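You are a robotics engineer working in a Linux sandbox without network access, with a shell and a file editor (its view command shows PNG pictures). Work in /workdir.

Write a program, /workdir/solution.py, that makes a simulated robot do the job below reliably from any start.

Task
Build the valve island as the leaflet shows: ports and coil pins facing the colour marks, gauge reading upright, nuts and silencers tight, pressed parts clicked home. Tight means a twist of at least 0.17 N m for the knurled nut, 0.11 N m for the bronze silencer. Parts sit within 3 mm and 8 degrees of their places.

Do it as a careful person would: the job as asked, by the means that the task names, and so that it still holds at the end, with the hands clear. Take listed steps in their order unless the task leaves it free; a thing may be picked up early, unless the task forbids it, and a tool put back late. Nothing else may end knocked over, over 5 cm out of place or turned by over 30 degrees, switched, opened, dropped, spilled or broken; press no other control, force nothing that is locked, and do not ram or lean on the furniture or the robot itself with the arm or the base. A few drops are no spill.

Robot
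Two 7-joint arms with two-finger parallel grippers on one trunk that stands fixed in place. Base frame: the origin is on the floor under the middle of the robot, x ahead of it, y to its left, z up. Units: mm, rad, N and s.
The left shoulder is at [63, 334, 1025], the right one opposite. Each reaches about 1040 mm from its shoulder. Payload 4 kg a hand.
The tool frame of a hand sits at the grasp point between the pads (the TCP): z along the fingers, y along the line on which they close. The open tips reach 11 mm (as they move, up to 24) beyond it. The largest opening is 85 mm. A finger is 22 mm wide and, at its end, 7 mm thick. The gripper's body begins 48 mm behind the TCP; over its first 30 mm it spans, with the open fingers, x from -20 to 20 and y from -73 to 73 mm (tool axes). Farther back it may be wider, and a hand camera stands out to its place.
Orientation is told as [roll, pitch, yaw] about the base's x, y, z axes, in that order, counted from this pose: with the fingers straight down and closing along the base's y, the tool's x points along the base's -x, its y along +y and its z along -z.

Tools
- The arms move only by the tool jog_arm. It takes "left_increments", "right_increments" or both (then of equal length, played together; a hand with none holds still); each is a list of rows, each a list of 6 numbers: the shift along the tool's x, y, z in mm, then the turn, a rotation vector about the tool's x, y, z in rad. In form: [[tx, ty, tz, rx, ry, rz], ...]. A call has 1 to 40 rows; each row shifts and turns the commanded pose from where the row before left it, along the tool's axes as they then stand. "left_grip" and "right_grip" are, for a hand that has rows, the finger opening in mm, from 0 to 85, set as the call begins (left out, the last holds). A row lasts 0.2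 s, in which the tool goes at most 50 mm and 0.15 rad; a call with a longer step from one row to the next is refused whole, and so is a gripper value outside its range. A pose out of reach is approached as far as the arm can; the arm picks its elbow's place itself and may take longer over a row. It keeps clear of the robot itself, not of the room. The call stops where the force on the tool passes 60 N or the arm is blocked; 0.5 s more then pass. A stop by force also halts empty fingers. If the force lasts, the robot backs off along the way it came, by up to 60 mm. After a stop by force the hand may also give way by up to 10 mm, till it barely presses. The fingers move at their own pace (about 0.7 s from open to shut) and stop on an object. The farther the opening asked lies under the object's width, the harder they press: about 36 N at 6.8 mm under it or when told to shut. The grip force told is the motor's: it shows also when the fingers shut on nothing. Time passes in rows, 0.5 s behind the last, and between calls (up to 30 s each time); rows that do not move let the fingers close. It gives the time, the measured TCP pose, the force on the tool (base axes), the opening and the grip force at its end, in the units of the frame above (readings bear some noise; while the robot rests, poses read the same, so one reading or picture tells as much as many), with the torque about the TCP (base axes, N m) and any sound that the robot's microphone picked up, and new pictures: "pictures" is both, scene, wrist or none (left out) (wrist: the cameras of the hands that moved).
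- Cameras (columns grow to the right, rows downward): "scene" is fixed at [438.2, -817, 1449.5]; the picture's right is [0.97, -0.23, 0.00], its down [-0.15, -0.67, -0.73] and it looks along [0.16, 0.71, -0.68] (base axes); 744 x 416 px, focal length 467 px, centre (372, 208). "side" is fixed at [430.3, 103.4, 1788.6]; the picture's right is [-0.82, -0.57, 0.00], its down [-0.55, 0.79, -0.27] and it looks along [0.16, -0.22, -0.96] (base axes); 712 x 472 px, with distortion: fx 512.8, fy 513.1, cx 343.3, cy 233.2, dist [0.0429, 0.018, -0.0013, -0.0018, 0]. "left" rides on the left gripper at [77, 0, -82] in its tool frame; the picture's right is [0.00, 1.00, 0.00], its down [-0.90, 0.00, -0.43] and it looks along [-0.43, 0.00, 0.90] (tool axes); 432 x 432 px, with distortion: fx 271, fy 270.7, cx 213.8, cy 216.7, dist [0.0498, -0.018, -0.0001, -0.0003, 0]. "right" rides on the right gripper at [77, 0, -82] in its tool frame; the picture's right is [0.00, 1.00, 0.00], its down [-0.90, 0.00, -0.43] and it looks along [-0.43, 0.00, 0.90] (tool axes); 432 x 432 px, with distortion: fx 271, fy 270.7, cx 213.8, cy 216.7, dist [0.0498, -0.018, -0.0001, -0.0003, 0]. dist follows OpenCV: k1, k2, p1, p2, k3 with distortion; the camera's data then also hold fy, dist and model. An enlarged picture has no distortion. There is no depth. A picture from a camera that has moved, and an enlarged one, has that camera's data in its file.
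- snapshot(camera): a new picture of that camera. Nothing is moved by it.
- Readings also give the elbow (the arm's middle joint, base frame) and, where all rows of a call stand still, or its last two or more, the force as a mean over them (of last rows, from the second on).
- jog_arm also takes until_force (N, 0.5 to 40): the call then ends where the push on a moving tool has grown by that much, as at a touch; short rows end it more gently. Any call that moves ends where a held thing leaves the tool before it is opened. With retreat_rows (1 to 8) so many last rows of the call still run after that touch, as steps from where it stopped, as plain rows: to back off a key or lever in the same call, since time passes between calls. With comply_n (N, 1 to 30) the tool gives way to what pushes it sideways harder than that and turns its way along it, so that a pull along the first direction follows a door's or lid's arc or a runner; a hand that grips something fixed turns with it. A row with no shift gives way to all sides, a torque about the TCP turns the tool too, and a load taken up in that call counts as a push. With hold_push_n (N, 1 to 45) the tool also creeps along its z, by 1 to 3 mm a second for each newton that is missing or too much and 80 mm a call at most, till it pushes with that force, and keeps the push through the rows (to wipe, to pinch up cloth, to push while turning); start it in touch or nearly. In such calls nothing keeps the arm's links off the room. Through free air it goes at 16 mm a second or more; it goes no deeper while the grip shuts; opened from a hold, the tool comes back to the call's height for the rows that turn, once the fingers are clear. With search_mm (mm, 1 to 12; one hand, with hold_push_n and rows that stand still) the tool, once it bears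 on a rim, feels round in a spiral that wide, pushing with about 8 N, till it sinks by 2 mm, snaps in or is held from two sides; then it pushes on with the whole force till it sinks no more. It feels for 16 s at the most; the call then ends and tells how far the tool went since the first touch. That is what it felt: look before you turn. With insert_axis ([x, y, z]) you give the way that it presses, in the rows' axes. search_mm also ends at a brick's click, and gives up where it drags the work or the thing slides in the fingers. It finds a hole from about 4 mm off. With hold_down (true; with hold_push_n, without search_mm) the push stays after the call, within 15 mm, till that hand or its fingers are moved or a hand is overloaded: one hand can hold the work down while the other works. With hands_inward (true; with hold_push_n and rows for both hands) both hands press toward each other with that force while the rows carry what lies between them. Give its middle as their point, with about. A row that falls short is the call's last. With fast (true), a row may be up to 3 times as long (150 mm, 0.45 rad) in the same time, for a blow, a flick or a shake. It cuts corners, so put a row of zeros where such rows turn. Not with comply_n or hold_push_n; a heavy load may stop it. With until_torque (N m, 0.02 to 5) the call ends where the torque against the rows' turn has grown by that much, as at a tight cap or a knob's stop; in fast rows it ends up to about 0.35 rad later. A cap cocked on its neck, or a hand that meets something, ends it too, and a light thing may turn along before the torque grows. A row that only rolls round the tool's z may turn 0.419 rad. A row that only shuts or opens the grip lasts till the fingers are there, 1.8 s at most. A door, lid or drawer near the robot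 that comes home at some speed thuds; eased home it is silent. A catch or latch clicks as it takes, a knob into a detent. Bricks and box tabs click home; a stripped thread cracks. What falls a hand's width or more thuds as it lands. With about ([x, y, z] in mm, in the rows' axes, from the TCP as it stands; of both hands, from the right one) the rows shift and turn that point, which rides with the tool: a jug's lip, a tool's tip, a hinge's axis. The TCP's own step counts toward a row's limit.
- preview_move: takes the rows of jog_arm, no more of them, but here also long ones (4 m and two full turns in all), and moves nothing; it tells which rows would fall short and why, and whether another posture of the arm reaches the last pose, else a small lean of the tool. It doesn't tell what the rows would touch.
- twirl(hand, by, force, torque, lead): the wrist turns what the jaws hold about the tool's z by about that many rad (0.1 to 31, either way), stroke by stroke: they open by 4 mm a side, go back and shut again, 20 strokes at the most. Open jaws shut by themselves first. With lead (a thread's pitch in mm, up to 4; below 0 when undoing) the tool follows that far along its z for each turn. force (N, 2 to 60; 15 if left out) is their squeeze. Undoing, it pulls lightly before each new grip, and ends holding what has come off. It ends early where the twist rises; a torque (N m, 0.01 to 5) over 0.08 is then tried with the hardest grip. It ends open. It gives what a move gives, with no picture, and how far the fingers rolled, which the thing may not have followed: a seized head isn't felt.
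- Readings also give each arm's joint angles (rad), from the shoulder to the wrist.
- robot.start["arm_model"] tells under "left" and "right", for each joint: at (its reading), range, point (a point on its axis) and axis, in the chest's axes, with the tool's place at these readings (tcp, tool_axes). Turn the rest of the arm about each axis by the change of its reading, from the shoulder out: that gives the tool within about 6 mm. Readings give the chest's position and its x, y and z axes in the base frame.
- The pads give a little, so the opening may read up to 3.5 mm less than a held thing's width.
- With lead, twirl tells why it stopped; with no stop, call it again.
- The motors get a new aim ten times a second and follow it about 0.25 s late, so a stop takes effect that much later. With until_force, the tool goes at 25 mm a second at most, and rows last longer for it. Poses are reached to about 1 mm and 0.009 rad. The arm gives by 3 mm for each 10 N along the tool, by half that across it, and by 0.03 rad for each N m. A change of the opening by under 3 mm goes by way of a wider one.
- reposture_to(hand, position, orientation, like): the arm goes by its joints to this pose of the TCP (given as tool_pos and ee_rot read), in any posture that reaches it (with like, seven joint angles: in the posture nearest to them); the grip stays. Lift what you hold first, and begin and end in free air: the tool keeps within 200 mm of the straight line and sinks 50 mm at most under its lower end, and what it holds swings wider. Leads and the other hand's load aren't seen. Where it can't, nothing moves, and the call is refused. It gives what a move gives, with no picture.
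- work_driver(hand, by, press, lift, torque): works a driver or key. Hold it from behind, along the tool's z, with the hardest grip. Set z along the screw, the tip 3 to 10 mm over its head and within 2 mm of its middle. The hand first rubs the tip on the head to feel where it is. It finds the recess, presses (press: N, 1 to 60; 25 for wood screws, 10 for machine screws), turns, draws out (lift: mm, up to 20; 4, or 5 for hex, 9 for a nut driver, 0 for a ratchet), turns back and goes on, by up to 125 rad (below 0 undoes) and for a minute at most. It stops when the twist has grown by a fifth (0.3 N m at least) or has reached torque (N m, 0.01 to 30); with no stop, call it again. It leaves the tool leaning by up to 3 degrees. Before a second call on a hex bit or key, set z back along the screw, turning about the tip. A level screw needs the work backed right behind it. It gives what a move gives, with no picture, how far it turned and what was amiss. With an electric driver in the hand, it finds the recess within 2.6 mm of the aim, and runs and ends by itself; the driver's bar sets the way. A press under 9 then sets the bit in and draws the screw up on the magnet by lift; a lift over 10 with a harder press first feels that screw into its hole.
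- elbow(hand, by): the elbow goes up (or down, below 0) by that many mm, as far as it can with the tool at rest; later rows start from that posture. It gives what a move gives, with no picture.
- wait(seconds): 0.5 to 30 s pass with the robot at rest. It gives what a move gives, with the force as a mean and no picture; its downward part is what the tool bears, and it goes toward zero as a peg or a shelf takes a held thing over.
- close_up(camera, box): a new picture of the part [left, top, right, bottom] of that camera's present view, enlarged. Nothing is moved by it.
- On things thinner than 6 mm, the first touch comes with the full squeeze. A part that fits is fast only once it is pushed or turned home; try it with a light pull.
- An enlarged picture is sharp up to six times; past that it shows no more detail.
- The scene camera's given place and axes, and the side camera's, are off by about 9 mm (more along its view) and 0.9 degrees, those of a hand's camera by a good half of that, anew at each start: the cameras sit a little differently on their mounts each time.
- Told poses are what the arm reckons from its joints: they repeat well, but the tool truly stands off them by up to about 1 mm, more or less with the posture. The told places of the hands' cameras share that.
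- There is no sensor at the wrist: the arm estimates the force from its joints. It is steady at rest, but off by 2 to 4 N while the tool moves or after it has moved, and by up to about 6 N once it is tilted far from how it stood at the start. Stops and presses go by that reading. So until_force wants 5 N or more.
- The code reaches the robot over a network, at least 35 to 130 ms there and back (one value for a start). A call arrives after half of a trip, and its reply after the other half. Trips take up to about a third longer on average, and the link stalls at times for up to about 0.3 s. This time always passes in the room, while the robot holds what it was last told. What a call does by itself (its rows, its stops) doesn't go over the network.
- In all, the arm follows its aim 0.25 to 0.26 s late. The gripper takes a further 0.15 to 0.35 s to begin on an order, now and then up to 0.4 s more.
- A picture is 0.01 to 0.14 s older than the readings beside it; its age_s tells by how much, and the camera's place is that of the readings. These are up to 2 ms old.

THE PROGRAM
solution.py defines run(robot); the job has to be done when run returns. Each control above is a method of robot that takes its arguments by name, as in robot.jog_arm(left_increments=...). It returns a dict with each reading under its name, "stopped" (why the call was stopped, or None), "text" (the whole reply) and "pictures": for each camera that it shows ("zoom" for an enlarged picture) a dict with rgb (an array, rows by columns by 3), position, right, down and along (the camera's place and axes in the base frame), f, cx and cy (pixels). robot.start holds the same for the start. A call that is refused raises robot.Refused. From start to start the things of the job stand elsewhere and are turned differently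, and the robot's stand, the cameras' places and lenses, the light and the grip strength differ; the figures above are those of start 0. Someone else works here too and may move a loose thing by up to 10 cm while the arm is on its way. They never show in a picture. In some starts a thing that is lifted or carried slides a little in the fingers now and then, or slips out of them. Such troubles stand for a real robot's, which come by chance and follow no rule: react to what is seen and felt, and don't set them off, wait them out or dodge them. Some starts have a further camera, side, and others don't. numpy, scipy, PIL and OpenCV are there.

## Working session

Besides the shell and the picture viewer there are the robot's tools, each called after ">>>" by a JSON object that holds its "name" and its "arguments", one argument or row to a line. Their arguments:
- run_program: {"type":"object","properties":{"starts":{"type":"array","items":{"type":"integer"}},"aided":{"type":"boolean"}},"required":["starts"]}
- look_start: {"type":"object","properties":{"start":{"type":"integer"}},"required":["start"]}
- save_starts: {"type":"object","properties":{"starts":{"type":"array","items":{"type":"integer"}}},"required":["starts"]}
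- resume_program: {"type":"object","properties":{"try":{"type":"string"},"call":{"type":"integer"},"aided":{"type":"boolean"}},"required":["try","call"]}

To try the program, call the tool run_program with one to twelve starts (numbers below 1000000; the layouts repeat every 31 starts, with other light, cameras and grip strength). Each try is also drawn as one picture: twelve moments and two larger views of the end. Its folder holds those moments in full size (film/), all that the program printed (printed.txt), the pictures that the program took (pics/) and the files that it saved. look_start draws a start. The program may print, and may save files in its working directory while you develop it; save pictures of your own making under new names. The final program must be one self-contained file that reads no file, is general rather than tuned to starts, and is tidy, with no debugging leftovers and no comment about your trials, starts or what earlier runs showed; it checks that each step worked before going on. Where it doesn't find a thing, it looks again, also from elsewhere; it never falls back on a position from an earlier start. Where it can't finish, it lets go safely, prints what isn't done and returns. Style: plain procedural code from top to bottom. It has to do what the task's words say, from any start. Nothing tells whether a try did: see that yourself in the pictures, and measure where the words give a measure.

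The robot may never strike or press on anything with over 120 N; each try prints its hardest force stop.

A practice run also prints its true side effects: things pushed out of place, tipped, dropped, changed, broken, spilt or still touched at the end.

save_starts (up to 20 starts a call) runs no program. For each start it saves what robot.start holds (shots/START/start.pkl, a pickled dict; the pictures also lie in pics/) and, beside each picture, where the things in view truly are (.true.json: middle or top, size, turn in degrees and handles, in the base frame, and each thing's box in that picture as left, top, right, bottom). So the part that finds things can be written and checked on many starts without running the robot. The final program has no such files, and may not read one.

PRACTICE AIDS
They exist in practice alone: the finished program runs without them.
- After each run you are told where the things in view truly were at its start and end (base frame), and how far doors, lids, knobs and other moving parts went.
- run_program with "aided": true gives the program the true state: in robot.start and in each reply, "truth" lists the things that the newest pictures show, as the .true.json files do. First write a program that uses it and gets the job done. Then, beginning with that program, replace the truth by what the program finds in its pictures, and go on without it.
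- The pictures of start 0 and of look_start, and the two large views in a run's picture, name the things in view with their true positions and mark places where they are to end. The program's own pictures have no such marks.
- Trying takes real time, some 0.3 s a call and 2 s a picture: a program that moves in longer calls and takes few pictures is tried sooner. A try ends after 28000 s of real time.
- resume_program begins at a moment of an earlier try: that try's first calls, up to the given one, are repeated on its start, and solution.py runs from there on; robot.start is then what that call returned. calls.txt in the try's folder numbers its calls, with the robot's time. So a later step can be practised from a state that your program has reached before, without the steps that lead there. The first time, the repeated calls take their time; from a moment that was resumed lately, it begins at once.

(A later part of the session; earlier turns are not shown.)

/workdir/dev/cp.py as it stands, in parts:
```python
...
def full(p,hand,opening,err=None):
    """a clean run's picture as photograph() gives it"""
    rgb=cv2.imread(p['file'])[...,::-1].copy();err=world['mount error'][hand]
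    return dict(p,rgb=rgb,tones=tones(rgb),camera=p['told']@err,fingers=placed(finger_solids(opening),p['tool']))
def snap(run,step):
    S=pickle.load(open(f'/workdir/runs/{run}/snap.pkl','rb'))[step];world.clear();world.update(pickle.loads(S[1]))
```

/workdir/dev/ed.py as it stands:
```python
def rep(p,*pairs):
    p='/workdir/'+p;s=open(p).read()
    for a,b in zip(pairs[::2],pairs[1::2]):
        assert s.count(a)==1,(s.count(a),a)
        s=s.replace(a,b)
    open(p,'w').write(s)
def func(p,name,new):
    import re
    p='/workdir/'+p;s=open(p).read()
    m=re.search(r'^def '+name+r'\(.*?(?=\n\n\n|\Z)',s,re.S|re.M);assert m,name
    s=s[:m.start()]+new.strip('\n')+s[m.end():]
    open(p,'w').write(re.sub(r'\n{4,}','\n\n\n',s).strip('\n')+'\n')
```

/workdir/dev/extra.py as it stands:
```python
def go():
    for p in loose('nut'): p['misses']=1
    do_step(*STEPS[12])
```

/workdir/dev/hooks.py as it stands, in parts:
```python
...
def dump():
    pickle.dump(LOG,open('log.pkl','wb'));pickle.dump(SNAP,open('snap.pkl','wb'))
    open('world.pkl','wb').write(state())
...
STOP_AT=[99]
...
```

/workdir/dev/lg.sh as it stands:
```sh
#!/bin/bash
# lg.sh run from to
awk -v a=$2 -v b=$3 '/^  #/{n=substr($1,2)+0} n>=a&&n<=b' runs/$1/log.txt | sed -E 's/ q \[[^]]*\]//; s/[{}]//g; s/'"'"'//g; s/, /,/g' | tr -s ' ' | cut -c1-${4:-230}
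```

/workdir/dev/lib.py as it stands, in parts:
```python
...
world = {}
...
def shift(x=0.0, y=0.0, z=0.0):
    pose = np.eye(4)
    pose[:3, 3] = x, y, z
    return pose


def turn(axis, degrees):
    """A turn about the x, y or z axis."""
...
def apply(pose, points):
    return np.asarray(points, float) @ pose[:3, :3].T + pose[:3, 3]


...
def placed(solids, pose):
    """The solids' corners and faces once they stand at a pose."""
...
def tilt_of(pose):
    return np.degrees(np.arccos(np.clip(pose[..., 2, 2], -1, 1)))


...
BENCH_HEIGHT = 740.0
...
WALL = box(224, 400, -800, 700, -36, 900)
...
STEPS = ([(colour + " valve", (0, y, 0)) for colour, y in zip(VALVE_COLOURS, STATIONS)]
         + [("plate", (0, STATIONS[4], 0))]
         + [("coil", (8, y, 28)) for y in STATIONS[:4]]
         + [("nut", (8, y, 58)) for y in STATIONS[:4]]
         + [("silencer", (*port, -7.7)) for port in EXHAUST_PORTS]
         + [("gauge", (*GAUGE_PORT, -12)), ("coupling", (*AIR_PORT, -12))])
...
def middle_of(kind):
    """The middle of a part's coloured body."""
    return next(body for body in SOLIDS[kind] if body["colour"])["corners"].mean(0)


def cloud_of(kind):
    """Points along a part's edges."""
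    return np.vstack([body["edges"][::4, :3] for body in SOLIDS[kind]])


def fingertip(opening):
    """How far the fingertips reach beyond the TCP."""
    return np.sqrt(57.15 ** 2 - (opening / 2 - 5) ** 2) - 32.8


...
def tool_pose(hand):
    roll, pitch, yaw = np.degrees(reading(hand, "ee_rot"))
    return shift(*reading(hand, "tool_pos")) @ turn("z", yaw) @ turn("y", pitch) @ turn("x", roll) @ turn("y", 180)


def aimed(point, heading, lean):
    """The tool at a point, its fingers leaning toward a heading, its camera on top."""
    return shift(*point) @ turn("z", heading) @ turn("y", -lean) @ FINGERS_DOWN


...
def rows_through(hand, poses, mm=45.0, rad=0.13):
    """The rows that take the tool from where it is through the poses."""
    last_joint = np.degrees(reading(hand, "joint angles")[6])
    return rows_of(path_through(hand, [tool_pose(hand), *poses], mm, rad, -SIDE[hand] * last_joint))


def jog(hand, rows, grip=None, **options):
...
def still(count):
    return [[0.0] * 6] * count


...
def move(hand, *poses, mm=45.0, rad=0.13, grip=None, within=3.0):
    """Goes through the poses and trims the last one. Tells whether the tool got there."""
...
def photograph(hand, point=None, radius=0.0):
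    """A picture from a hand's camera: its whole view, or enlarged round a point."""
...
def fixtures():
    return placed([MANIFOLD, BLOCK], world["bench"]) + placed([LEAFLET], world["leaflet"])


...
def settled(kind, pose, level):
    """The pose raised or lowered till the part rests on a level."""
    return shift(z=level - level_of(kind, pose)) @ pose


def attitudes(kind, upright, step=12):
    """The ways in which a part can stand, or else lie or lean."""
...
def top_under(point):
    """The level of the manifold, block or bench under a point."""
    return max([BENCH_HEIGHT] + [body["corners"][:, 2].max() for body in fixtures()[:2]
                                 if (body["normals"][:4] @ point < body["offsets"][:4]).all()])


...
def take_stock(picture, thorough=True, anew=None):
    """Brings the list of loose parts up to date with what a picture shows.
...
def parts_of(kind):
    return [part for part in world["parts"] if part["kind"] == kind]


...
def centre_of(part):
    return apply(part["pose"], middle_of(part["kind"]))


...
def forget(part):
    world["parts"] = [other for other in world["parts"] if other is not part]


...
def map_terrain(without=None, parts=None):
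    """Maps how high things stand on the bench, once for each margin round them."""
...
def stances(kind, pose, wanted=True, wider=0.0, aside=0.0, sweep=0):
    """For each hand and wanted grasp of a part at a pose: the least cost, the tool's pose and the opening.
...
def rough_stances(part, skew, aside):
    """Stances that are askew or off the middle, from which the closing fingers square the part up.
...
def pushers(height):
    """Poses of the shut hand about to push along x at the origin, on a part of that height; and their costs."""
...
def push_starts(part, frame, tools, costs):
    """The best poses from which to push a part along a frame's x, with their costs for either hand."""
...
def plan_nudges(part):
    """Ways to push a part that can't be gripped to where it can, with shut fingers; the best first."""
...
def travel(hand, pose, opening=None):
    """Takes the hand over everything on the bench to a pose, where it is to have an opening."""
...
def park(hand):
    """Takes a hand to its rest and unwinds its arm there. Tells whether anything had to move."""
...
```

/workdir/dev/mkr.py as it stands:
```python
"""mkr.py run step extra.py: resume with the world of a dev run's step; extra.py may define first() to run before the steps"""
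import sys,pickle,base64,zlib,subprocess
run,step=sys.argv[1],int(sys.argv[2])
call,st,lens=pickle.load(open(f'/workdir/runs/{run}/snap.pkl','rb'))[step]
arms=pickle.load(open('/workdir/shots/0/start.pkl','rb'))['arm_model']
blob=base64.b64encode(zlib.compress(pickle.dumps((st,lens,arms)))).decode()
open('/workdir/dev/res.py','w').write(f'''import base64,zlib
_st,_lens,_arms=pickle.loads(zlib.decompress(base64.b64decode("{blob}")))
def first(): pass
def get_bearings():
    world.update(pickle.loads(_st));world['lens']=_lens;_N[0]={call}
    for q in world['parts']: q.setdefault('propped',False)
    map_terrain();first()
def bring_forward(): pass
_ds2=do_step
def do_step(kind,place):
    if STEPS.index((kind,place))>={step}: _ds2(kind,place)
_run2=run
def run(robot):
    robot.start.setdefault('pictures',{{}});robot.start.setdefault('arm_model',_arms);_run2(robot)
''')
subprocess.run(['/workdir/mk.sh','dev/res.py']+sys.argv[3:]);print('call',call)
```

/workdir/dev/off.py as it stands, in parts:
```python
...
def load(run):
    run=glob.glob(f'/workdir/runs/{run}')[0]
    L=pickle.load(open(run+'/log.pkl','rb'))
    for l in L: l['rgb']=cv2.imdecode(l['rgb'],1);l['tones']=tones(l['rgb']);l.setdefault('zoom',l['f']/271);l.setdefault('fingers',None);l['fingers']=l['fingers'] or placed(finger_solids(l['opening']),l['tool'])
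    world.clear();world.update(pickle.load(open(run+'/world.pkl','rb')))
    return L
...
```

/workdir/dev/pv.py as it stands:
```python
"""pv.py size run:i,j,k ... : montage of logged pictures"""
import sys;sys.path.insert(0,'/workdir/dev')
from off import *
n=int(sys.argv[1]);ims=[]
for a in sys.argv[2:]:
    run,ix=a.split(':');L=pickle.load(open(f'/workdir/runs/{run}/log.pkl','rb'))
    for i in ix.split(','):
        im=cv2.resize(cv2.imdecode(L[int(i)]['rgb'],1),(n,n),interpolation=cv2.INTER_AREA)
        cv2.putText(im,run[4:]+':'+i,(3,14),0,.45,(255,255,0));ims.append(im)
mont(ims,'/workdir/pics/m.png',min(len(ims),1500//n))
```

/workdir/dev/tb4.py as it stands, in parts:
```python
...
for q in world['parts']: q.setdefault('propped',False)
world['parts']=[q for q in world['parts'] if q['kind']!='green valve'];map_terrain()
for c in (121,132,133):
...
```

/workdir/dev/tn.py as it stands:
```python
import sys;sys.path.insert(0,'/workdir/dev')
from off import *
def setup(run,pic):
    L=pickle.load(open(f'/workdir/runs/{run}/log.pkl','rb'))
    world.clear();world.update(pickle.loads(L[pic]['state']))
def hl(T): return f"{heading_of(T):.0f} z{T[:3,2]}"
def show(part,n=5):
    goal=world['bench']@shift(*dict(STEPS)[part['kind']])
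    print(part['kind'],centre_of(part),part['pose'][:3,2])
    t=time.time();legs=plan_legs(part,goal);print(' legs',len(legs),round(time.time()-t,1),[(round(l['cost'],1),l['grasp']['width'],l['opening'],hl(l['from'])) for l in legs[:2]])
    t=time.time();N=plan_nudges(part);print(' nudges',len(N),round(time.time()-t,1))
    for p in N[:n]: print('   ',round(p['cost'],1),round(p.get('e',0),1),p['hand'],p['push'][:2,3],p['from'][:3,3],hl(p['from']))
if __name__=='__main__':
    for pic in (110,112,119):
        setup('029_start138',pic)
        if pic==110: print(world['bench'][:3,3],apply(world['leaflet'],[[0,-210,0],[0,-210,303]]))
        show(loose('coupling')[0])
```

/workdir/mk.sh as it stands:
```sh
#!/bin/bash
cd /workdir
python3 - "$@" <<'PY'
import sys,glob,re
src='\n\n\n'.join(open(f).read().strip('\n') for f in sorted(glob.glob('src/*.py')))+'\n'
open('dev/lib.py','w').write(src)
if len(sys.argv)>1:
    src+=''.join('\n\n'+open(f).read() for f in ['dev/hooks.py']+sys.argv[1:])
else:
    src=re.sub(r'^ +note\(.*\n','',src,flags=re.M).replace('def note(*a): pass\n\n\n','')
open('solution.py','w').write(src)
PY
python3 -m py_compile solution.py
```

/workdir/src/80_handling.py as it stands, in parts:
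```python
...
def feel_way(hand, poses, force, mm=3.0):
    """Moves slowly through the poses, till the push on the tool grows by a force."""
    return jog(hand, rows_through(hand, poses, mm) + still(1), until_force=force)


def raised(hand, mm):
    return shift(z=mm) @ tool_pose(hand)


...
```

```bash
cd /workdir; cut -c1-330 runs/050_start217/log.txt; head -4 runs/050_start200/log.txt | cut -c1-330; dev/lg.sh 050_start220 69 100 170 | grep -v "propped"; python3 dev/pv.py 420 050_start220:28,29,30,31,32,33
```

```text
  #1 get_bearings/park/move {'left': 26} t 5.8 [450.6, 399.3, 1000.0] -0/5 F [-0.6, -1.1, -0.1] M -0.01 w 85.1 0.1 q [ 0.2  0.2  0.5  1.8 -0.1  1.1  0.3] el 1436  
  #3 park/unwind/reposture {'position': [450.0, 400.0, 1000.0], 'like': [-1.1, 0.6, -1.5, 1.8, 0.7, 1.3, -0.5], 'orientation': [0.0, 0.1, 3.1]} t 11.5 [449.7, 399.7, 999.7] 0/5 F [-0.3, -0.9, -1.0] M -0.07 w 85.1 0.1 q [-1.1  0.6 -1.4  1.8  0.6  1.2 -0.4] el 1382  
  #4 <lambda>/park/move {'right': 26} t 17.3 [450.2, -400.6, 999.9] 0/5 F [-0.2, 1.5, 1.3] M 0.03 w 85.1 0.0 q [-0.4  0.2 -0.3  1.8  0.   1.1  0.1] el 1436  
  #5 park/unwind/reposture {'position': [450.0, -400.0, 1000.0], 'like': [-1.1, 0.6, -1.5, 1.8, 0.7, 1.3, -0.5], 'orientation': [0.0, 0.1, 3.1]} t 20.8 [450.5, -400.2, 1000.3] 0/5 F [1.0, 1.3, -0.7] M -0.04 w 85.1 0.0 q [-1.1  0.6 -1.4  1.8  0.6  1.2 -0.4] el 1382  
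  #1 get_bearings/park/move {'left': 26} t 5.8 [449.6, 400.1, 999.9] -0/5 F [-1.4, -0.4, -2.1] M 0.19 w 85.2 0.0 q [-0.1  0.2  0.1  1.8 -0.   1.1  0.2] el 1437  
  #2 park/unwind/reposture {'position': [450.0, 400.0, 1000.0], 'like': [-1.1, 0.6, -1.5, 1.8, 0.7, 1.3, -0.5], 'orientation': [0.0, 0.1, 3.1]} t 10.3 [450.3, 400.4, 999.6] -0/5 F [-0.3, 0.6, -1.4] M -0.01 w 85.2 0.0 q [-1.1  0.6 -1.4  1.8  0.6  1.2 -0.4] el 1382  
  #3 get_bearings/park/move {'right': 26} t 16.0 [450.6, -399.6, 1000.4] -0/5 F [-3.0, -1.7, 0.7] M 0.0 w 85.2 0.1 q [-0.6  0.2 -0.5  1.8  0.1  1.1  0.1] el 1434  
  #4 park/unwind/reposture {'position': [450.0, -400.0, 1000.0], 'like': [-1.1, 0.6, -1.5, 1.8, 0.7, 1.3, -0.5], 'orientation': [0.0, 0.1, 3.1]} t 19.1 [450.3, -400.0, 1000.5] -0/5 F [-1.3, 1.3, -1.0] M -0.07 w 85.2 0.0 q [-1.1  0.6 -1.4  1.8  0.6  1.2 -0.4] el 1382  
 #69 fit_load/look_at close_up pic25
>> sits red valve 0.64 [-0.76 0.23 1.26] [0.12 0.22 0.27]
== STEP 1 yellow valve call 69 t 154.4 real 285 parts 17
 #70 look_at/can_reach/in_reach preview_move [every row is in reach]
 #71 look_at/travel/move left: 12,left_grip: 85.0 t 158.8 [765.9,333.6,848.7] -54/30 F [-1.4,2.2,-0.5] M 0.03 w 85.3 0.1 el 1153 
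 #72 fetch/look_at close_up pic26
 #73 fetch close_up pic27
 #74 fetch/can_reach/in_reach preview_move [every row is in reach]
>> LEG yellow valve left c5.4 w9 o23/23 -54/30>60/30 [788.99 300.05 740. ] tilt0 score0.53
 #75 pick_up/travel/move left: 2,left_grip: 23.0 t 167.2 [781.5,298.3,847.9] -54/30 F [-2.3,0.3,-0.5] M 0.19 w 22.9 0.1 el 1148 
 #76 fetch/pick_up/confirm close_up pic28
>> confirm yellow valve 0.65 0.56 [-0.1 -0.19 0. ]
 #77 fetch/pick_up/feel_way left: 11,until_force: 10 t 170.3 [781.5,298.3,801.4] -54/30 F [-0.9,0.4,-0.3] M 0.2 w 22.5 0.1 el 1126 
 #78 fetch/pick_up/set_fingers left: 1,left_grip: 0.0 t 171.7 [781.5,298.4,801.4] -54/30 F [-1.0,0.6,-0.5] M 0.2 w 8.8 38.3 el 1126 
 #79 lead_in/carry/move left: 28 t 174.1 [766.1,272.8,946.2] -39/25 F [-1.5,-0.9,2.9] M 0.2 w 0.0 30.7 el 1230 STOP [stopped in row 8 (left hand): the held thing left the
 #80 clear_hand/move left: 1 t 174.9 [766.0,274.2,943.6] -39/25 F [-0.5,0.8,-0.3] M -0.04 w 0.0 30.1 el 1230 
 #81 look_at/can_reach/in_reach preview_move [every row is in reach]
 #82 look_at/travel/move left: 9,left_grip: 85.0 t 177.8 [723.0,272.9,924.5] -5/30 F [-0.5,1.1,0.7] M -0.05 w 84.8 0.1 el 1331 
 #83 clear_hand/look_at close_up pic29
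 #84 look_at/can_reach/in_reach preview_move [every row is in reach]
 #85 look_at/travel/move left: 9,left_grip: 85.0 t 185.6 [780.6,289.1,844.6] -35/30 F [-1.3,2.0,-0.2] M 0.03 w 84.8 0.0 el 1198 
 #86 fetch/look_at close_up pic30
 #87 fetch close_up pic31
 #88 nudge/can_reach/in_reach preview_move [every row is in reach]
>> nudge 28.48 [ 17.32 -10. ] [ 0.35 -0.35 -0.87]
 #89 nudge/travel/move left: 23,left_grip: 0.0 t 203.6 [778.9,289.7,820.2] 60/-8 F [-3.0,1.8,0.6] M 0.07 w 0.0 30.3 el 1220 
 #90 fetch/nudge/feel_way left: 17,until_force: 10 t 207.6 [801.2,277.4,769.7] 60/-7 F [0.2,3.2,1.5] M -0.12 w 0.0 30.0 el 1178 
 #91 fetch/nudge/move left: 6 t 209.4 [797.7,279.7,819.9] 60/-7 F [-1.7,0.4,-1.2] M 0.16 w 0.0 30.3 el 1209 
 #92 look_at/can_reach/in_reach preview_move [every row is in reach]
 #93 look_at/travel/move left: 23,left_grip: 85.0 t 215.8 [800.1,283.0,844.5] -41/30 F [-1.4,0.0,-0.6] M 0.2 w 85.3 0.1 el 1169 
 #94 fetch/look_at close_up pic32
 #95 fetch close_up pic33
 #96 nudge/can_reach/in_reach preview_move [every row is in reach]
>> nudge 28.48 [19.32 5.18] [ 0.33 -0.58 -0.74]
 #97 nudge/travel/set_fingers left: 1,left_grip: 0.0 t 228.7 [800.1,282.9,844.6] -41/30 F [-1.0,0.4,0.0] M 0.04 w 0.0 30.7 el 1169 
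 #98 nudge/travel/move left: 11 t 231.5 [774.4,254.7,818.4] 15/10 F [-1.0,1.9,-0.2] M 0.12 w 0.0 30.3 el 1131 
 #99 fetch/nudge/feel_way left: 16,until_force: 10 t 235.4 [797.8,260.5,768.7] 15/10 F [-1.4,0.8,0.0] M 0.23 w 0.0 30.2 el 1085 
 #100 fetch/nudge/move left: 6 t 237.2 [794.8,259.3,819.0] 15/10 F [0.0,-0.1,0.1] M 0.05 w 0.0 30.8 el 1115 
```

View /workdir/pics/m.png

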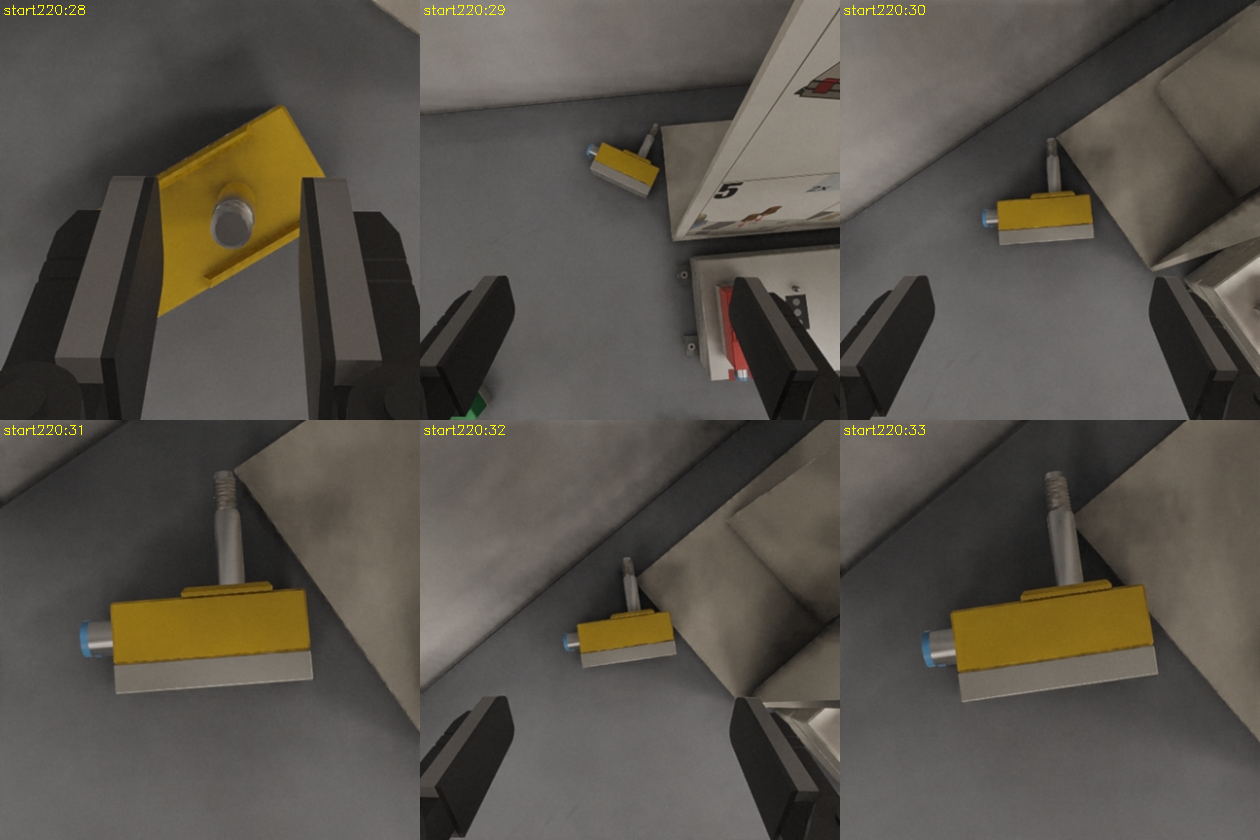

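```bash
cd /workdir && cat > dev/tn2.py <<'EOF'
import sys;sys.path.insert(0,'/workdir/dev')
from cp import *
import lib
L=load('050_start220');p=L[32];world.update(pickle.loads(L[31]['state']))
part=parts_of('yellow valve')[0];print(part['pose'],centre_of(part),world['bench'][:3,3],world['leaflet'][:3,3],apply(world['leaflet'],[[0,210,0],[0,210,303]]))
points = apply(part["pose"], cloud_of(part["kind"]))
points = points[points[:, 2] > part["level"] + 7]
tools, costs = pushers(points[:, 2].max() - part["level"])
frames = [shift(*centre_of(part)[:2], part["level"]) @ turn("z", heading) for heading in range(0, 360, 15)]
map_terrain()
for h,frame in zip(range(0,360,15),frames):
    s,c=push_starts(part,frame,tools,costs)
    print(h,np.isfinite(c).sum(),c.min().round(1),s[0][:3,3],s[0][:3,2])
for pl in plan_nudges(part)[:8]: print(round(pl['cost'],1),pl['push'][:2,3])
EOF
python3 dev/tn2.py
```

```text
[[ -0.51   0.     0.86 797.86]
 [ -0.86  -0.    -0.51 275.92]
 [ -0.    -1.     0.   755.  ]
 [  0.     0.     0.     1.  ]] [813.89 266.4  755.  ] [667.35  74.22 776.04] [736.28  15.14 740.04] [[ 736.53  225.14  740.04]
 [ 814.95  225.05 1032.71]]
0 150 1.9 [762.41 269.85 770.81] [ 0.43 -0.25 -0.87]
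15 150 1.5 [757.65 254.9  770.81] [ 0.48 -0.13 -0.87]
30 99 3.5 [755.96 255.24 768.56] [ 0.47 -0.47 -0.74]
45 0 inf [778.77 231.27 768.13] [ 0. -0. -1.]
60 0 inf [790.95 226.66 768.13] [ 0. -0. -1.]
75 0 inf [801.71 220.93 768.13] [ 0. -0. -1.]
90 0 inf [813.89 220.19 768.13] [ 0. -0. -1.]
105 0 inf [825.5  223.08 768.13] [ 0.  0. -1.]
120 0 inf [844.81 212.85 768.13] [ 0.  0. -1.]
135 0 inf [860.65 219.65 768.13] [ 0.  0. -1.]
150 0 inf [869.87 234.08 768.13] [ 0.  0. -1.]
165 0 inf [857.31 254.76 768.13] [ 0.  0. -1.]
180 0 inf [846.48 266.4  768.13] [ 0.  0. -1.]
195 0 inf [853.67 277.05 768.13] [-0.  0. -1.]
210 6 12.4 [850.04 312.43 770.59] [ 0.33 -0.58 -0.74]
225 55 5.5 [842.84 317.93 768.65] [ 0.57 -0.57 -0.59]
240 150 -0.8 [857.94 309.94 771.81] [ 0.57 -0.57 -0.59]
255 150 -1.0 [845.18 319.9  771.81] [ 0.7  -0.4  -0.59]
270 150 -0.4 [830.27 324.08 771.81] [ 0.78 -0.21 -0.59]
285 150 -0.2 [815.04 325.37 771.81] [ 0.81 -0.   -0.59]
300 150 -0.8 [858.17 353.1  769.29] [ 0.58  0.33 -0.74]
315 150 2.1 [781.83 298.46 768.55] [ 0.35 -0.35 -0.87]
330 150 2.1 [778.53 289.46 769.85] [ 0.35 -0.35 -0.87]
345 150 2.2 [770.81 280.31 769.85] [ 0.43 -0.25 -0.87]
28.5 [ 17.32 -10.  ]
28.5 [19.32  5.18]
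28.6 [19.32 -5.18]
28.9 [20.  0.]
29.8 [ 34.64 -20.  ]
29.9 [17.32 10.  ]
31.3 [34.64 20.  ]
```

```bash
cd /workdir && cat dev/drops.py | head -30; python3 dev/drops.py runs/02[89]_* runs/03[47]_* runs/050_* 2>&1 | tail -40 | cut -c1-200; cat dev/tc.py | head -20
```

```text
import re,sys,glob,numpy as np
for f in sorted(sum([glob.glob(f'/workdir/runs/{p}*/log.txt') for p in sys.argv[1:]],[])):
    T=open(f).read().split('\n')
    for i,l in enumerate(T):
        if 'left the tool' in l:
            xyz=lambda l:np.array(eval(re.search(r' t \S+ (\[.*?\])',l).group(1)))
            before=[x for x in T[:i] if x.startswith('>> LEG')][-1]; kind=re.search(r'LEG (.*?) (left|right)',before).group(1)
            after=[x for x in T[i:] if x.startswith('>> LEG '+kind)][:1]
            print(f.split('/')[3][2:],kind,'w'+re.search(r' w(\d+)',before).group(1),'from',xyz(T[i-1]).round().astype(int),'at',xyz(l).round().astype(int),re.search(r"': (\d+)",l).group(1),re.search(r'row \d+',l).group(0),'thud'*l.count('thud'),'->',[re.sub(r'\.\d*','',re.search(r'\[.*tilt\d+',x).group(0)) for x in after])
"""replan logged steep legs with contortion"""
import sys,re,types;sys.path.insert(0,'/workdir/dev')
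from tn import *
ST=pickle.load(open('/workdir/shots/0/start.pkl','rb'))
def hl(T): h=heading_of(T);return f"{h:.0f}/{np.degrees(np.arcsin((turn('z',-h)@T)[0,2])):.0f}"
def rest():
    world['robot']=types.SimpleNamespace(start=ST);world['arms']=ST['arm_model'];world['reading']={**ST,'left_joint angles':REST_JOINTS,'right_joint angles':REST_JOINTS}
def job(a):
    run,pic,kind,step,old,pos=a;setup(run,pic);rest()
    part=min(loose(kind),key=lambda p:norm(p['pose'][:3,3]-pos));goal=world['bench']@shift(*STEPS[step][1])
    legs=plan_legs(part,goal);t=time.time();E=easiest(legs,15);t=time.time()-t
    f=lambda l:f"{l['hand'][0]} c{l['cost']:.1f}+{contortion(l['hand'],REST_JOINTS,l['course']):.1f} {hl(l['from'])}>{hl(l['to'])}{'' if l['last'] else ' S'}"
    return f"{run[9:]} {kind[-8:]} | {old} | "+(f"{f(E[0])} {t:.1f}s" if legs else 'none')
if __name__=='__main__':
    J=[]
    for f in sorted(glob.glob('/workdir/runs/0[23][4789]_*/log.txt')):
        if f.split('/')[-2][:3] not in ('028','029','034','037'): continue
        step=0
        for l in open(f):
            if m:=re.search(r'close_up pic(\d+)',l): pic=int(m[1])
```

```bash
cd /workdir && python3 dev/drops.py 028 029 034 037 050 | cut -c1-160; cat dev/tn.py | head -20
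```

```text
8_start110 coil w22 from [644 193 774] at [634 136 902] 27 row 11  -> ['[708 190 750 ] tilt90']
8_start112 blue valve w9 from [578 122 804] at [592  88 861] 30 row 8  -> ['[542 169 755  ] tilt90']
8_start112 coil w22 from [720 233 773] at [683 123 897] 20 row 13  -> ['[533 -92 740 ] tilt0']
8_start98 red valve w30 from [666 383 771] at [675 295 816] 17 row 8  -> ['[660 381 740  ] tilt0']
8_start98 red valve w30 from [658 377 770] at [667 313 817] 16 row 7  -> ['[664 382 740  ] tilt0']
8_start98 nut w24 from [535 -83 769] at [575 -32 814] 18 row 7  -> ['[ 552 -191  740 ] tilt0']
8_start98 nut w24 from [548 206 772] at [598 133 821] 25 row 11  -> ['[746 226 751 ] tilt90']
8_start98 coupling w23 from [ 615 -246  791] at [ 655 -219  846] 8 row 7  -> ['[ 616  -244  740  ] tilt0']
9_start124 coupling w23 from [ 716 -258  844] at [ 716 -258  845] 3 row 1  -> ['[ 699 -241  740  ] tilt0']
9_start125 coil w22 from [662 -51 772] at [737  58 882] 14 row 12 thudthud -> ['[619  35 740 ] tilt0']
9_start125 coil w22 from [606 -86 798] at [608 -88 814] 4 row 2  -> ['[ 604 -100   740 ] tilt0']
9_start134 silencer w20 from [ 454 -170  784] at [ 536 -184  829] 15 row 8  -> ['[ 499 -285  740  ] tilt0']
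9_start134 silencer w20 from [ 496 -288  784] at [ 576 -252  856] 14 row 8  -> ['[ 475 -179  750 ] tilt90']
4_start157 nut w24 from [735 -85 776] at [641 -47 848] 19 row 10  -> ['[752 -62 751 ] tilt90']
4_start165 nut w24 from [ 782 -373  768] at [ 628 -218  825] 31 row 20  -> ['[ 599 -168  740 ] tilt0']
4_start174 coil w22 from [497 170 774] at [548 141 820] 14 row 7  -> ['[720 229 740 ] tilt0']
4_start177 nut w24 from [ 504 -279  769] at [626 -19 880] 23 row 19  -> ['[ 551 -415  740 ] tilt0']
4_start179 red valve w30 from [558  67 771] at [684  81 834] 11 row 11  -> ['[631  74 740  ] tilt0']
7_start29 coil w22 from [620 169 772] at [660 146 856] 11 row 8  -> ['[506 154  740 ] tilt0']
7_start35191 nut w24 from [554  -7 769] at [638 -32 849] 14 row 9  -> ['[587 -65 740 ] tilt0']
7_start48279 blue valve w30 from [605 118 771] at [722 -11 859] 16 row 14  -> ['[657   37 740  ] tilt0']
7_start48279 nut w24 from [538 -73 769] at [629  16 816] 21 row 11  -> ['[666  19 740 ] tilt0']
7_start48279 nut w24 from [769  77 887] at [599   1 799] 14 row 14  -> ['[ 630 -145  740 ] tilt0']
7_start654320 nut w24 from [571 120 770] at [642 139 890] 11 row 11  -> ['[ 460 -199  740 ] tilt0']
7_start654320 coupling w23 from [ 544 -133  790] at [ 605 -157  846] 9 row 8  -> ['[ 452 -435  751 ] tilt90']
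0_start201 silencer w20 from [ 582 -378  785] at [ 632 -130  841] 17 row 17  -> ['[ 666 -196  740  ] tilt0']
0_start215 plate w30 from [550 -21 768] at [579 -13 817] 25 row 8  -> ['[549 -14 740 ] tilt0']
0_start220 yellow valve w9 from [782 298 801] at [766 273 946] 28 row 8  -> []
0_start225 gauge w39 from [ 552 -209  785] at [ 580 -215  831] 27 row 7  -> ['[ 549  -216   743] tilt55']
0_start228 coil w22 from [664 174 774] at [616 115 859] 16 row 8  -> ['[666   178 740 ] tilt0']
0_start228 gauge w39 from [ 579 -529  785] at [ 597 -471  831] 22 row 7  -> ['[ 520 -507  780 ] tilt180']
import sys;sys.path.insert(0,'/workdir/dev')
from off import *
def setup(run,pic):
    L=pickle.load(open(f'/workdir/runs/{run}/log.pkl','rb'))
    world.clear();world.update(pickle.loads(L[pic]['state']))
def hl(T): return f"{heading_of(T):.0f} z{T[:3,2]}"
def show(part,n=5):
    goal=world['bench']@shift(*dict(STEPS)[part['kind']])
    print(part['kind'],centre_of(part),part['pose'][:3,2])
    t=time.time();legs=plan_legs(part,goal);print(' legs',len(legs),round(time.time()-t,1),[(round(l['cost'],1),l['grasp']['width'],l['opening'],hl(l['from'])) for l in legs[:2]])
    t=time.time();N=plan_nudges(part);print(' nudges',len(N),round(time.time()-t,1))
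    for p in N[:n]: print('   ',round(p['cost'],1),round(p.get('e',0),1),p['hand'],p['push'][:2,3],p['from'][:3,3],hl(p['from']))
if __name__=='__main__':
    for pic in (110,112,119):
        setup('029_start138',pic)
        if pic==110: print(world['bench'][:3,3],apply(world['leaflet'],[[0,-210,0],[0,-210,303]]))
        show(loose('coupling')[0])
```

```bash
cd /workdir && cat > dev/mc.py <<'EOF'
"""mc.py n: where can a fallen part be gripped? green direct, yellow rough, blue after a nudge, red not"""
import sys;sys.path.insert(0,'/workdir/dev')
from cp import *
from multiprocessing import Pool
RUNS=['050_start201','050_start220','050_start221','050_start229']
KINDS=['green valve','plate','coil','nut','silencer','coupling','gauge']
def make(seed):
    r=np.random.default_rng(seed);run=RUNS[seed%4];snap(run,0);kind=r.choice(KINDS,p=[.25,.07,.2,.2,.12,.08,.08])
    last=max(i for i,(k,_) in enumerate(STEPS) if k==kind)
    world['parts']=[dict(kind=k,pose=world['bench']@shift(*pl),fitted=True,place=pl) for k,pl in STEPS[:last]]
    rests=[a for a in attitudes(kind,True)+attitudes(kind,False) if not 5<tilt_of(a)<80]
    if kind in('nut','gauge'): rests+=[np.eye(4)]*15*(kind=='nut')+[turn('y',180)]*15
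    if kind=='gauge': rests+=[turn('z',h)@turn('y',55) for h in range(0,360,12)]
    map_terrain();fx=fixtures()+placed([WALL],world['bench'])
    while True:
        xy=[world['bench'][0,3]+r.uniform(-90,215),world['bench'][1,3]+r.uniform(-520,380)]
        pose=settled(kind,shift(*xy)@rests[r.integers(len(rests))]@shift(*-middle_of(kind)),BENCH_HEIGHT)
        pts=apply(pose,cloud_of(kind));l=apply(inv(world['leaflet']),np.r_[xy,750])
        if l[0]>0 and abs(l[1])<200: continue
        if all((pts@b['normals'].T-b['offsets']).max(1).min()>0 for b in fx) and top_under(np.r_[xy,750])==740: break
    part=dict(kind=kind,pose=pose,level=740.,fitted=False,propped=False);world['parts'].append(part)
    return part
def grade(part):
    map_terrain(part);kind=part['kind']
    if np.isfinite(stances(kind,part['pose'])['cost'].min()): return 0
    if any(np.isfinite(rough_stances(part,s,a)['cost'].min()) for s,a in [(s,0) for s in(-15,15,-30,30)]+[(s,a) for s in(0,-22,22,-36,36) for a in(0,-10,10)]): return 1
    return 3
def job(seed):
    part=make(seed);c=centre_of(part);g=grade(part);up=part['pose'][2,:3]
    if g==3 and NUDGE:
        for _ in range(2):
            N=plan_nudges(part)
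            if not N: break
            part['pose']=N[0]['push']@part['pose']
            if grade(part)<3: g=2;break
    return seed,part['kind'],c,g,up
NUDGE=len(sys.argv)>2
if __name__=='__main__':
    seeds=range(int(sys.argv[1])) if sys.argv[1].isdigit() else [r[0] for r in pickle.load(open(sys.argv[1],'rb')) if r[3]==3]
    R=Pool(2).map(job,seeds,1);pickle.dump(R,open('/tmp/mc.pkl','wb'));ims=[]
    for i,run in enumerate(RUNS):
        snap(run,0);b=world['bench'][:3,3];im=np.full((340,940,3),235,np.uint8)
        px=lambda p:np.int32(np.c_[400-(np.atleast_2d(p)[:,1]-b[1]),230-(np.atleast_2d(p)[:,0]-b[0])])
        for body in fixtures(): cv2.fillConvexPoly(im,cv2.convexHull(px(body['corners'])),(170,170,170))
        cv2.putText(im,str(b.round()),(400,15),0,.5,(0,0,0))
        for s,k,c,g,up in R:
            if s%4==i: cv2.putText(im,{'green valve':'v','coupling':'k'}.get(k,k[0]),tuple(map(int,px(c)[0]+[-4,4])),0,.5,[(0,160,0),(200,150,0),(0,0,255),(255,0,0)][g],1+(g>1))
        ims.append(im)
    cv2.imwrite('/workdir/pics/m.png',np.vstack(ims)[...,::-1])
    for k in KINDS: print(k,np.bincount([r[3] for r in R if r[1]==k],minlength=4))
EOF
time OMP_NUM_THREADS=1 timeout 550 python3 dev/mc.py 1200; cp /tmp/mc.pkl /tmp/mc0.pkl
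```

```text
green valve [250  19   0   7]
plate [64  5  0 15]
coil [194  25   0  28]
nut [210   2   0  37]
silencer [124   7   0  13]
coupling [70  9  0  6]
gauge [101   1   0  13]
real	4m6.184s
user	6m59.017s
sys	0m52.050s
```

View /workdir/pics/m.png

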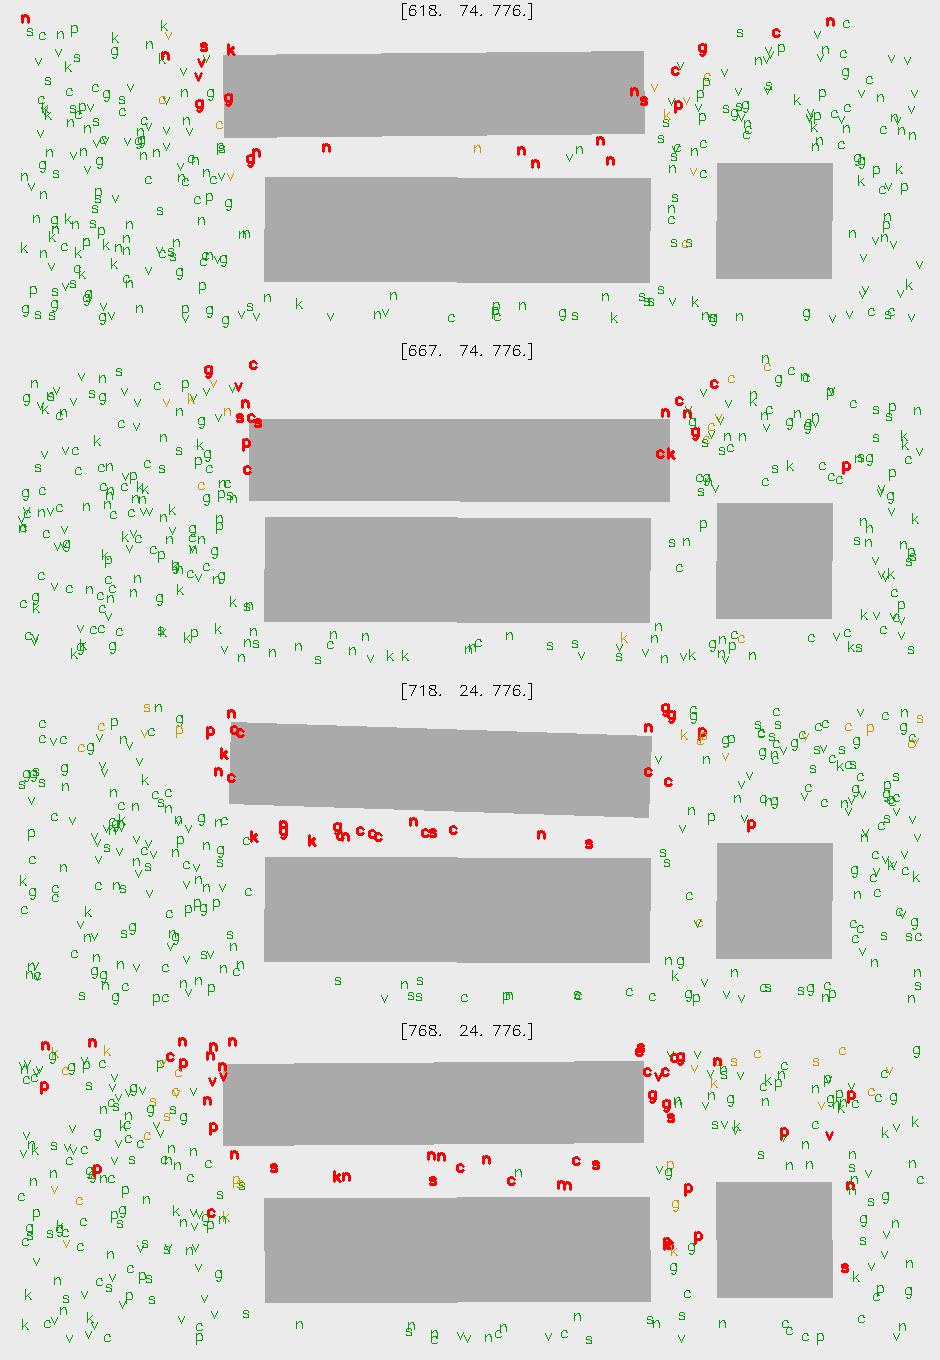

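```bash
cd /workdir && cat > dev/x_b.py <<'EOF'
STOP_AT[0]=1
def drag(h,top,heading,lean,way,force=5):
    tool=aimed(top,heading,lean)@shift(11,0,-fingertip(0))
    map_terrain();travel(h,shift(z=25)@tool,0)
    feel_way(h,[shift(z=-4)@tool],force)
    jog(h,rows_through(h,[shift(*way)@tool_pose(h)],5.0)+still(1))
    move(h,raised(h,50),within=25)
def first():
    q=parts_of('yellow valve')[0];forget(q);take_stock(photograph('left'));q=parts_of('yellow valve')[0]
    drag('left',centre_of(q)+[0,0,15],-35,35,[-48,36,0])
    drag('left',[539,236+3,770],0,25,[0,60,0])
    drag('left',[574,115,755],0,25,[-42,42,0])
    park('left')
    drag('right',[534,-393,756],0,25,[-42,-42,0])
EOF
python3 dev/mkr.py 050_start220 1 dev/x_b.py
```

```text
call 69
```

>>> {"name": "resume_program", "arguments": {
  "try": "050_start220",
  "call": 87
}}

```text
start 220: the program ran to its end; ended at 243 s after 21 calls; force stops 0; side effects: none; picture: runs/051_start220/film.png
truly, at the start (base frame, mm): solenoid coil middle [471.0, -90.0, 755.0], turned -107.0 degrees; solenoid coil middle [547.0, -37.0, 755.0], turned -13.0 degrees; solenoid coil middle [539.0, 236.0, 755.0], turned 115.0 degrees; solenoid coil middle [536.0, -246.0, 755.0], turned -159.0 degrees; red valve middle [637.0, 270.0, 775.0], turned 102.0 degrees; knurled nut middle [620.0, -198.0, 747.0], turned -81.0 degrees; yellow valve middle [791.0, 303.0, 775.0], turned 156.0 degrees; knurled nut middle [566.0, 15.0, 747.0], turned -111.0 degrees; green valve middle [618.0, 450.0, 775.0], turned 120.0 degrees; knurled nut middle [462.0, -200.0, 747.0], turned -62.0 degrees; blue valve middle [494.0, 33.0, 775.0], turned -110.0 degrees; knurled nut middle [574.0, 115.0, 747.0], turned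 119.0 degrees; blanking plate middle [534.0, -393.0, 748.0], turned 39.0 degrees; bronze silencer middle [554.0, -180.0, 762.0], turned -23.0 degrees; bronze silencer middle [487.0, -282.0, 762.0], turned 150.0 degrees; air coupling middle [545.0, -131.0, 766.0], turned 131.0 degrees
truly, at the end (base frame, mm): solenoid coil middle [471.0, -90.0, 755.0], turned -107.0 degrees; solenoid coil middle [547.0, -37.0, 755.0], turned -13.0 degrees; solenoid coil middle [539.0, 238.0, 755.0], turned 115.0 degrees; solenoid coil middle [536.0, -246.0, 755.0], turned -159.0 degrees; red valve middle [664.0, 182.0, 811.0], turned -90.0 degrees; knurled nut middle [620.0, -198.0, 747.0], turned -81.0 degrees; yellow valve middle [831.0, 261.0, 755.0], turned 130.0 degrees; knurled nut middle [566.0, 15.0, 747.0], turned -111.0 degrees; green valve middle [618.0, 450.0, 775.0], turned 120.0 degrees; knurled nut middle [462.0, -200.0, 747.0], turned -62.0 degrees; blue valve middle [494.0, 33.0, 775.0], turned -110.0 degrees; knurled nut middle [574.0, 115.0, 747.0], turned 119.0 degrees; blanking plate middle [507.0, -337.0, 748.0], turned 38.0 degrees; bronze silencer middle [554.0, -180.0, 762.0], turned -23.0 degrees; bronze silencer middle [487.0, -282.0, 762.0], turned 150.0 degrees; air coupling middle [545.0, -131.0, 766.0], turned 131.0 degrees
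Not done: dev stop; still to be fitted: yellow valve, green valve, blue valve, plate, coil, coil, coil, coil, nut, nut, nut, nut, silencer, silencer, gauge, coupling.
t 243 real 174 cpu 8 []
```

```bash
cd /workdir && dev/lg.sh 051_start220 69 100 150 | grep -v "propped"
```

```text
 #70 get_bearings/first close_up pic0
 #71 drag/travel/set_fingers left: 1,left_grip: 0.0 t 198.5 [780.7,288.9,844.7] -35/30 F [-1.7,2.2,-0.3] M -0.03 w 0.0 30.3 el 1198 
 #72 drag/travel/move left: 2 t 199.6 [809.5,269.3,820.6] -35/35 F [-0.7,1.7,0.3] M -0.04 w 0.0 31.0 el 1170 
 #73 first/drag/feel_way left: 11,until_force: 5 t 202.4 [810.3,269.3,796.0] -35/35 F [-0.1,2.4,1.5] M -0.14 w 0.0 27.7 el 1158 STOP ["stopped in row 
 #74 get_bearings/first/drag left: 13 t 205.7 [762.9,305.6,796.1] -35/35 F [-1.4,-1.2,0.3] M 0.09 w 0.0 30.5 el 1185 
 #75 first/drag/move left: 3 t 206.9 [762.7,305.6,846.7] -35/35 F [-1.3,2.3,0.5] M -0.15 w 0.0 31.0 el 1206 
 #76 drag/travel/move left: 9,left_grip: 0.0 t 209.4 [538.7,239.1,821.2] 0/25 F [-1.5,0.4,-1.4] M 0.03 w 0.0 30.6 el 1383 
 #77 first/drag/feel_way left: 11,until_force: 5 t 212.2 [538.9,239.7,796.0] 0/25 F [-1.3,1.6,0.7] M -0.08 w 0.0 30.1 el 1365 STOP ["stopped in row 11
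 #78 get_bearings/first/drag left: 13 t 215.4 [539.0,299.7,796.2] 0/25 F [-1.6,0.1,-0.4] M 0.12 w 0.0 30.6 el 1367 
 #79 first/drag/move left: 3 t 217.0 [538.9,300.0,846.1] 0/25 F [-1.6,1.6,1.1] M 0.0 w 0.0 30.2 el 1395 
 #80 drag/travel/move left: 7,left_grip: 0.0 t 219.1 [573.5,114.0,806.2] -0/25 F [-0.7,2.7,0.4] M -0.15 w 0.0 30.5 el 1347 
 #81 first/drag/feel_way left: 11,until_force: 5 t 222.0 [573.7,115.7,781.2] -0/25 F [0.6,2.3,1.5] M -0.1 w 0.0 30.4 el 1333 STOP ["stopped in row 11 
 #82 get_bearings/first/drag left: 13 t 225.2 [531.7,157.9,781.2] 0/25 F [-0.8,1.5,1.5] M -0.23 w 0.0 30.6 el 1353 
 #83 first/drag/move left: 3 t 226.7 [531.7,157.7,830.8] 0/25 F [-0.9,2.4,0.2] M -0.12 w 0.0 31.2 el 1380 
 #84 park/travel/move left: 8 t 229.2 [450.6,399.8,1000.0] -0/5 F [0.6,0.0,-1.2] M -0.1 w 0.0 30.5 el 1426 
 #85 park/unwind/reposture position: [450.0,400.0,1000.0],like: [-1.1,0.6,-1.5,1.8,0.7,1.3,-0.5],orientation: [0.0,0.1,3.1] t 231.3 [450.5,400.2,1000.
 #86 drag/travel/move right: 6,right_grip: 0.0 t 233.4 [533.4,-393.2,807.6] -0/25 F [1.3,-0.8,0.0] M 0.04 w 0.0 22.3 el 1289 
 #87 first/drag/feel_way right: 11,until_force: 5 t 236.2 [534.1,-393.7,778.2] -0/25 F [2.2,1.0,-0.6] M -0.02 w 0.0 22.4 el 1262 
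 #88 get_bearings/first/drag right: 13 t 239.4 [491.4,-436.0,778.3] -0/25 F [2.1,1.3,-0.8] M -0.09 w 0.0 23.2 el 1270 
 #89 first/drag/move right: 3 t 240.8 [492.0,-434.8,828.2] -0/25 F [1.5,1.1,-0.2] M -0.14 w 0.0 22.5 el 1324 
== STEP 1 yellow valve call 89 t 240.8 real 172 parts 17
 #90 park/travel/move right: 6 t 242.9 [450.9,-399.9,999.9] 0/5 F [1.4,-0.9,0.7] M 0.11 w 0.0 22.7 el 1362 
```

```bash
cd /workdir && python3 - <<'EOF'
import sys;sys.path.insert(0,'/workdir/dev')
from ed import *
rep('dev/x_b.py','[shift(*way)@tool_pose(h)],5.0)','[raised(h,-7),shift(*way)@raised(h,-7)],5.0)',"drag('right',[534,-393,756],0,25,[-42,-42,0])","drag('right',[620,-198,755],0,25,[-42,-42,0])")
EOF
python3 dev/mkr.py 050_start220 1 dev/x_b.py
```

```text
call 69
```

>>> {"name": "resume_program", "arguments": {
  "try": "050_start220",
  "call": 87
}}

```text
start 220: the program ran to its end; ended at 246 s after 21 calls; force stops 0; side effects: none; picture: runs/052_start220/film.png
truly, at the start (base frame, mm): solenoid coil middle [471.0, -90.0, 755.0], turned -107.0 degrees; solenoid coil middle [547.0, -37.0, 755.0], turned -13.0 degrees; solenoid coil middle [539.0, 236.0, 755.0], turned 115.0 degrees; solenoid coil middle [536.0, -246.0, 755.0], turned -159.0 degrees; red valve middle [637.0, 270.0, 775.0], turned 102.0 degrees; knurled nut middle [620.0, -198.0, 747.0], turned -81.0 degrees; yellow valve middle [791.0, 303.0, 775.0], turned 156.0 degrees; knurled nut middle [566.0, 15.0, 747.0], turned -111.0 degrees; green valve middle [618.0, 450.0, 775.0], turned 120.0 degrees; knurled nut middle [462.0, -200.0, 747.0], turned -62.0 degrees; blue valve middle [494.0, 33.0, 775.0], turned -110.0 degrees; knurled nut middle [574.0, 115.0, 747.0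], turned 119.0 degrees; blanking plate middle [534.0, -393.0, 748.0], turned 39.0 degrees; bronze silencer middle [554.0, -180.0, 762.0], turned -23.0 degrees; bronze silencer middle [487.0, -282.0, 762.0], turned 150.0 degrees; air coupling middle [545.0, -131.0, 766.0], turned 131.0 degrees
truly, at the end (base frame, mm): solenoid coil middle [471.0, -90.0, 755.0], turned -107.0 degrees; solenoid coil middle [547.0, -37.0, 755.0], turned -13.0 degrees; solenoid coil middle [537.0, 294.0, 755.0], turned 116.0 degrees; solenoid coil middle [536.0, -246.0, 755.0], turned -159.0 degrees; red valve middle [664.0, 182.0, 811.0], turned -90.0 degrees; knurled nut middle [577.0, -240.0, 747.0], turned -82.0 degrees; yellow valve middle [784.0, 294.0, 755.0], turned 123.0 degrees; knurled nut middle [566.0, 15.0, 747.0], turned -111.0 degrees; green valve middle [618.0, 450.0, 775.0], turned 120.0 degrees; knurled nut middle [462.0, -200.0, 747.0], turned -62.0 degrees; blue valve middle [494.0, 33.0, 775.0], turned -110.0 degrees; knurled nut middle [531.0, 156.0, 747.0], turned 119.0 degrees; blanking plate middle [534.0, -393.0, 748.0], turned 39.0 degrees; bronze silencer middle [554.0, -180.0, 762.0], turned -23.0 degrees; bronze silencer middle [487.0, -282.0, 762.0], turned 150.0 degrees; air coupling middle [545.0, -131.0, 766.0], turned 131.0 degrees
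Not done: dev stop; still to be fitted: yellow valve, green valve, blue valve, plate, coil, coil, coil, coil, nut, nut, nut, nut, silencer, silencer, gauge, coupling.
t 246 real 66 cpu 8 []
```

```bash
cd /workdir && dev/lg.sh 052_start220 69 100 150 | grep -E "first/drag (left|right)"
```

```text
 #74 get_bearings/first/drag left: 15 t 206.7 [764.2,305.3,796.0] -35/36 F [1.2,0.4,9.5] M 0.16 w 0.0 28.0 el 1185 
 #78 get_bearings/first/drag left: 15 t 217.1 [540.9,298.9,796.1] 0/26 F [-0.6,1.1,11.5] M 0.01 w 0.0 27.9 el 1365 
 #82 get_bearings/first/drag left: 15 t 227.1 [535.9,154.4,780.8] -0/26 F [2.0,0.9,11.3] M -0.04 w 0.0 28.5 el 1344 
 #88 get_bearings/first/drag right: 15 t 242.6 [581.4,-237.3,780.7] 0/26 F [5.1,4.7,9.1] M -0.18 w 0.0 28.1 el 1250 
```

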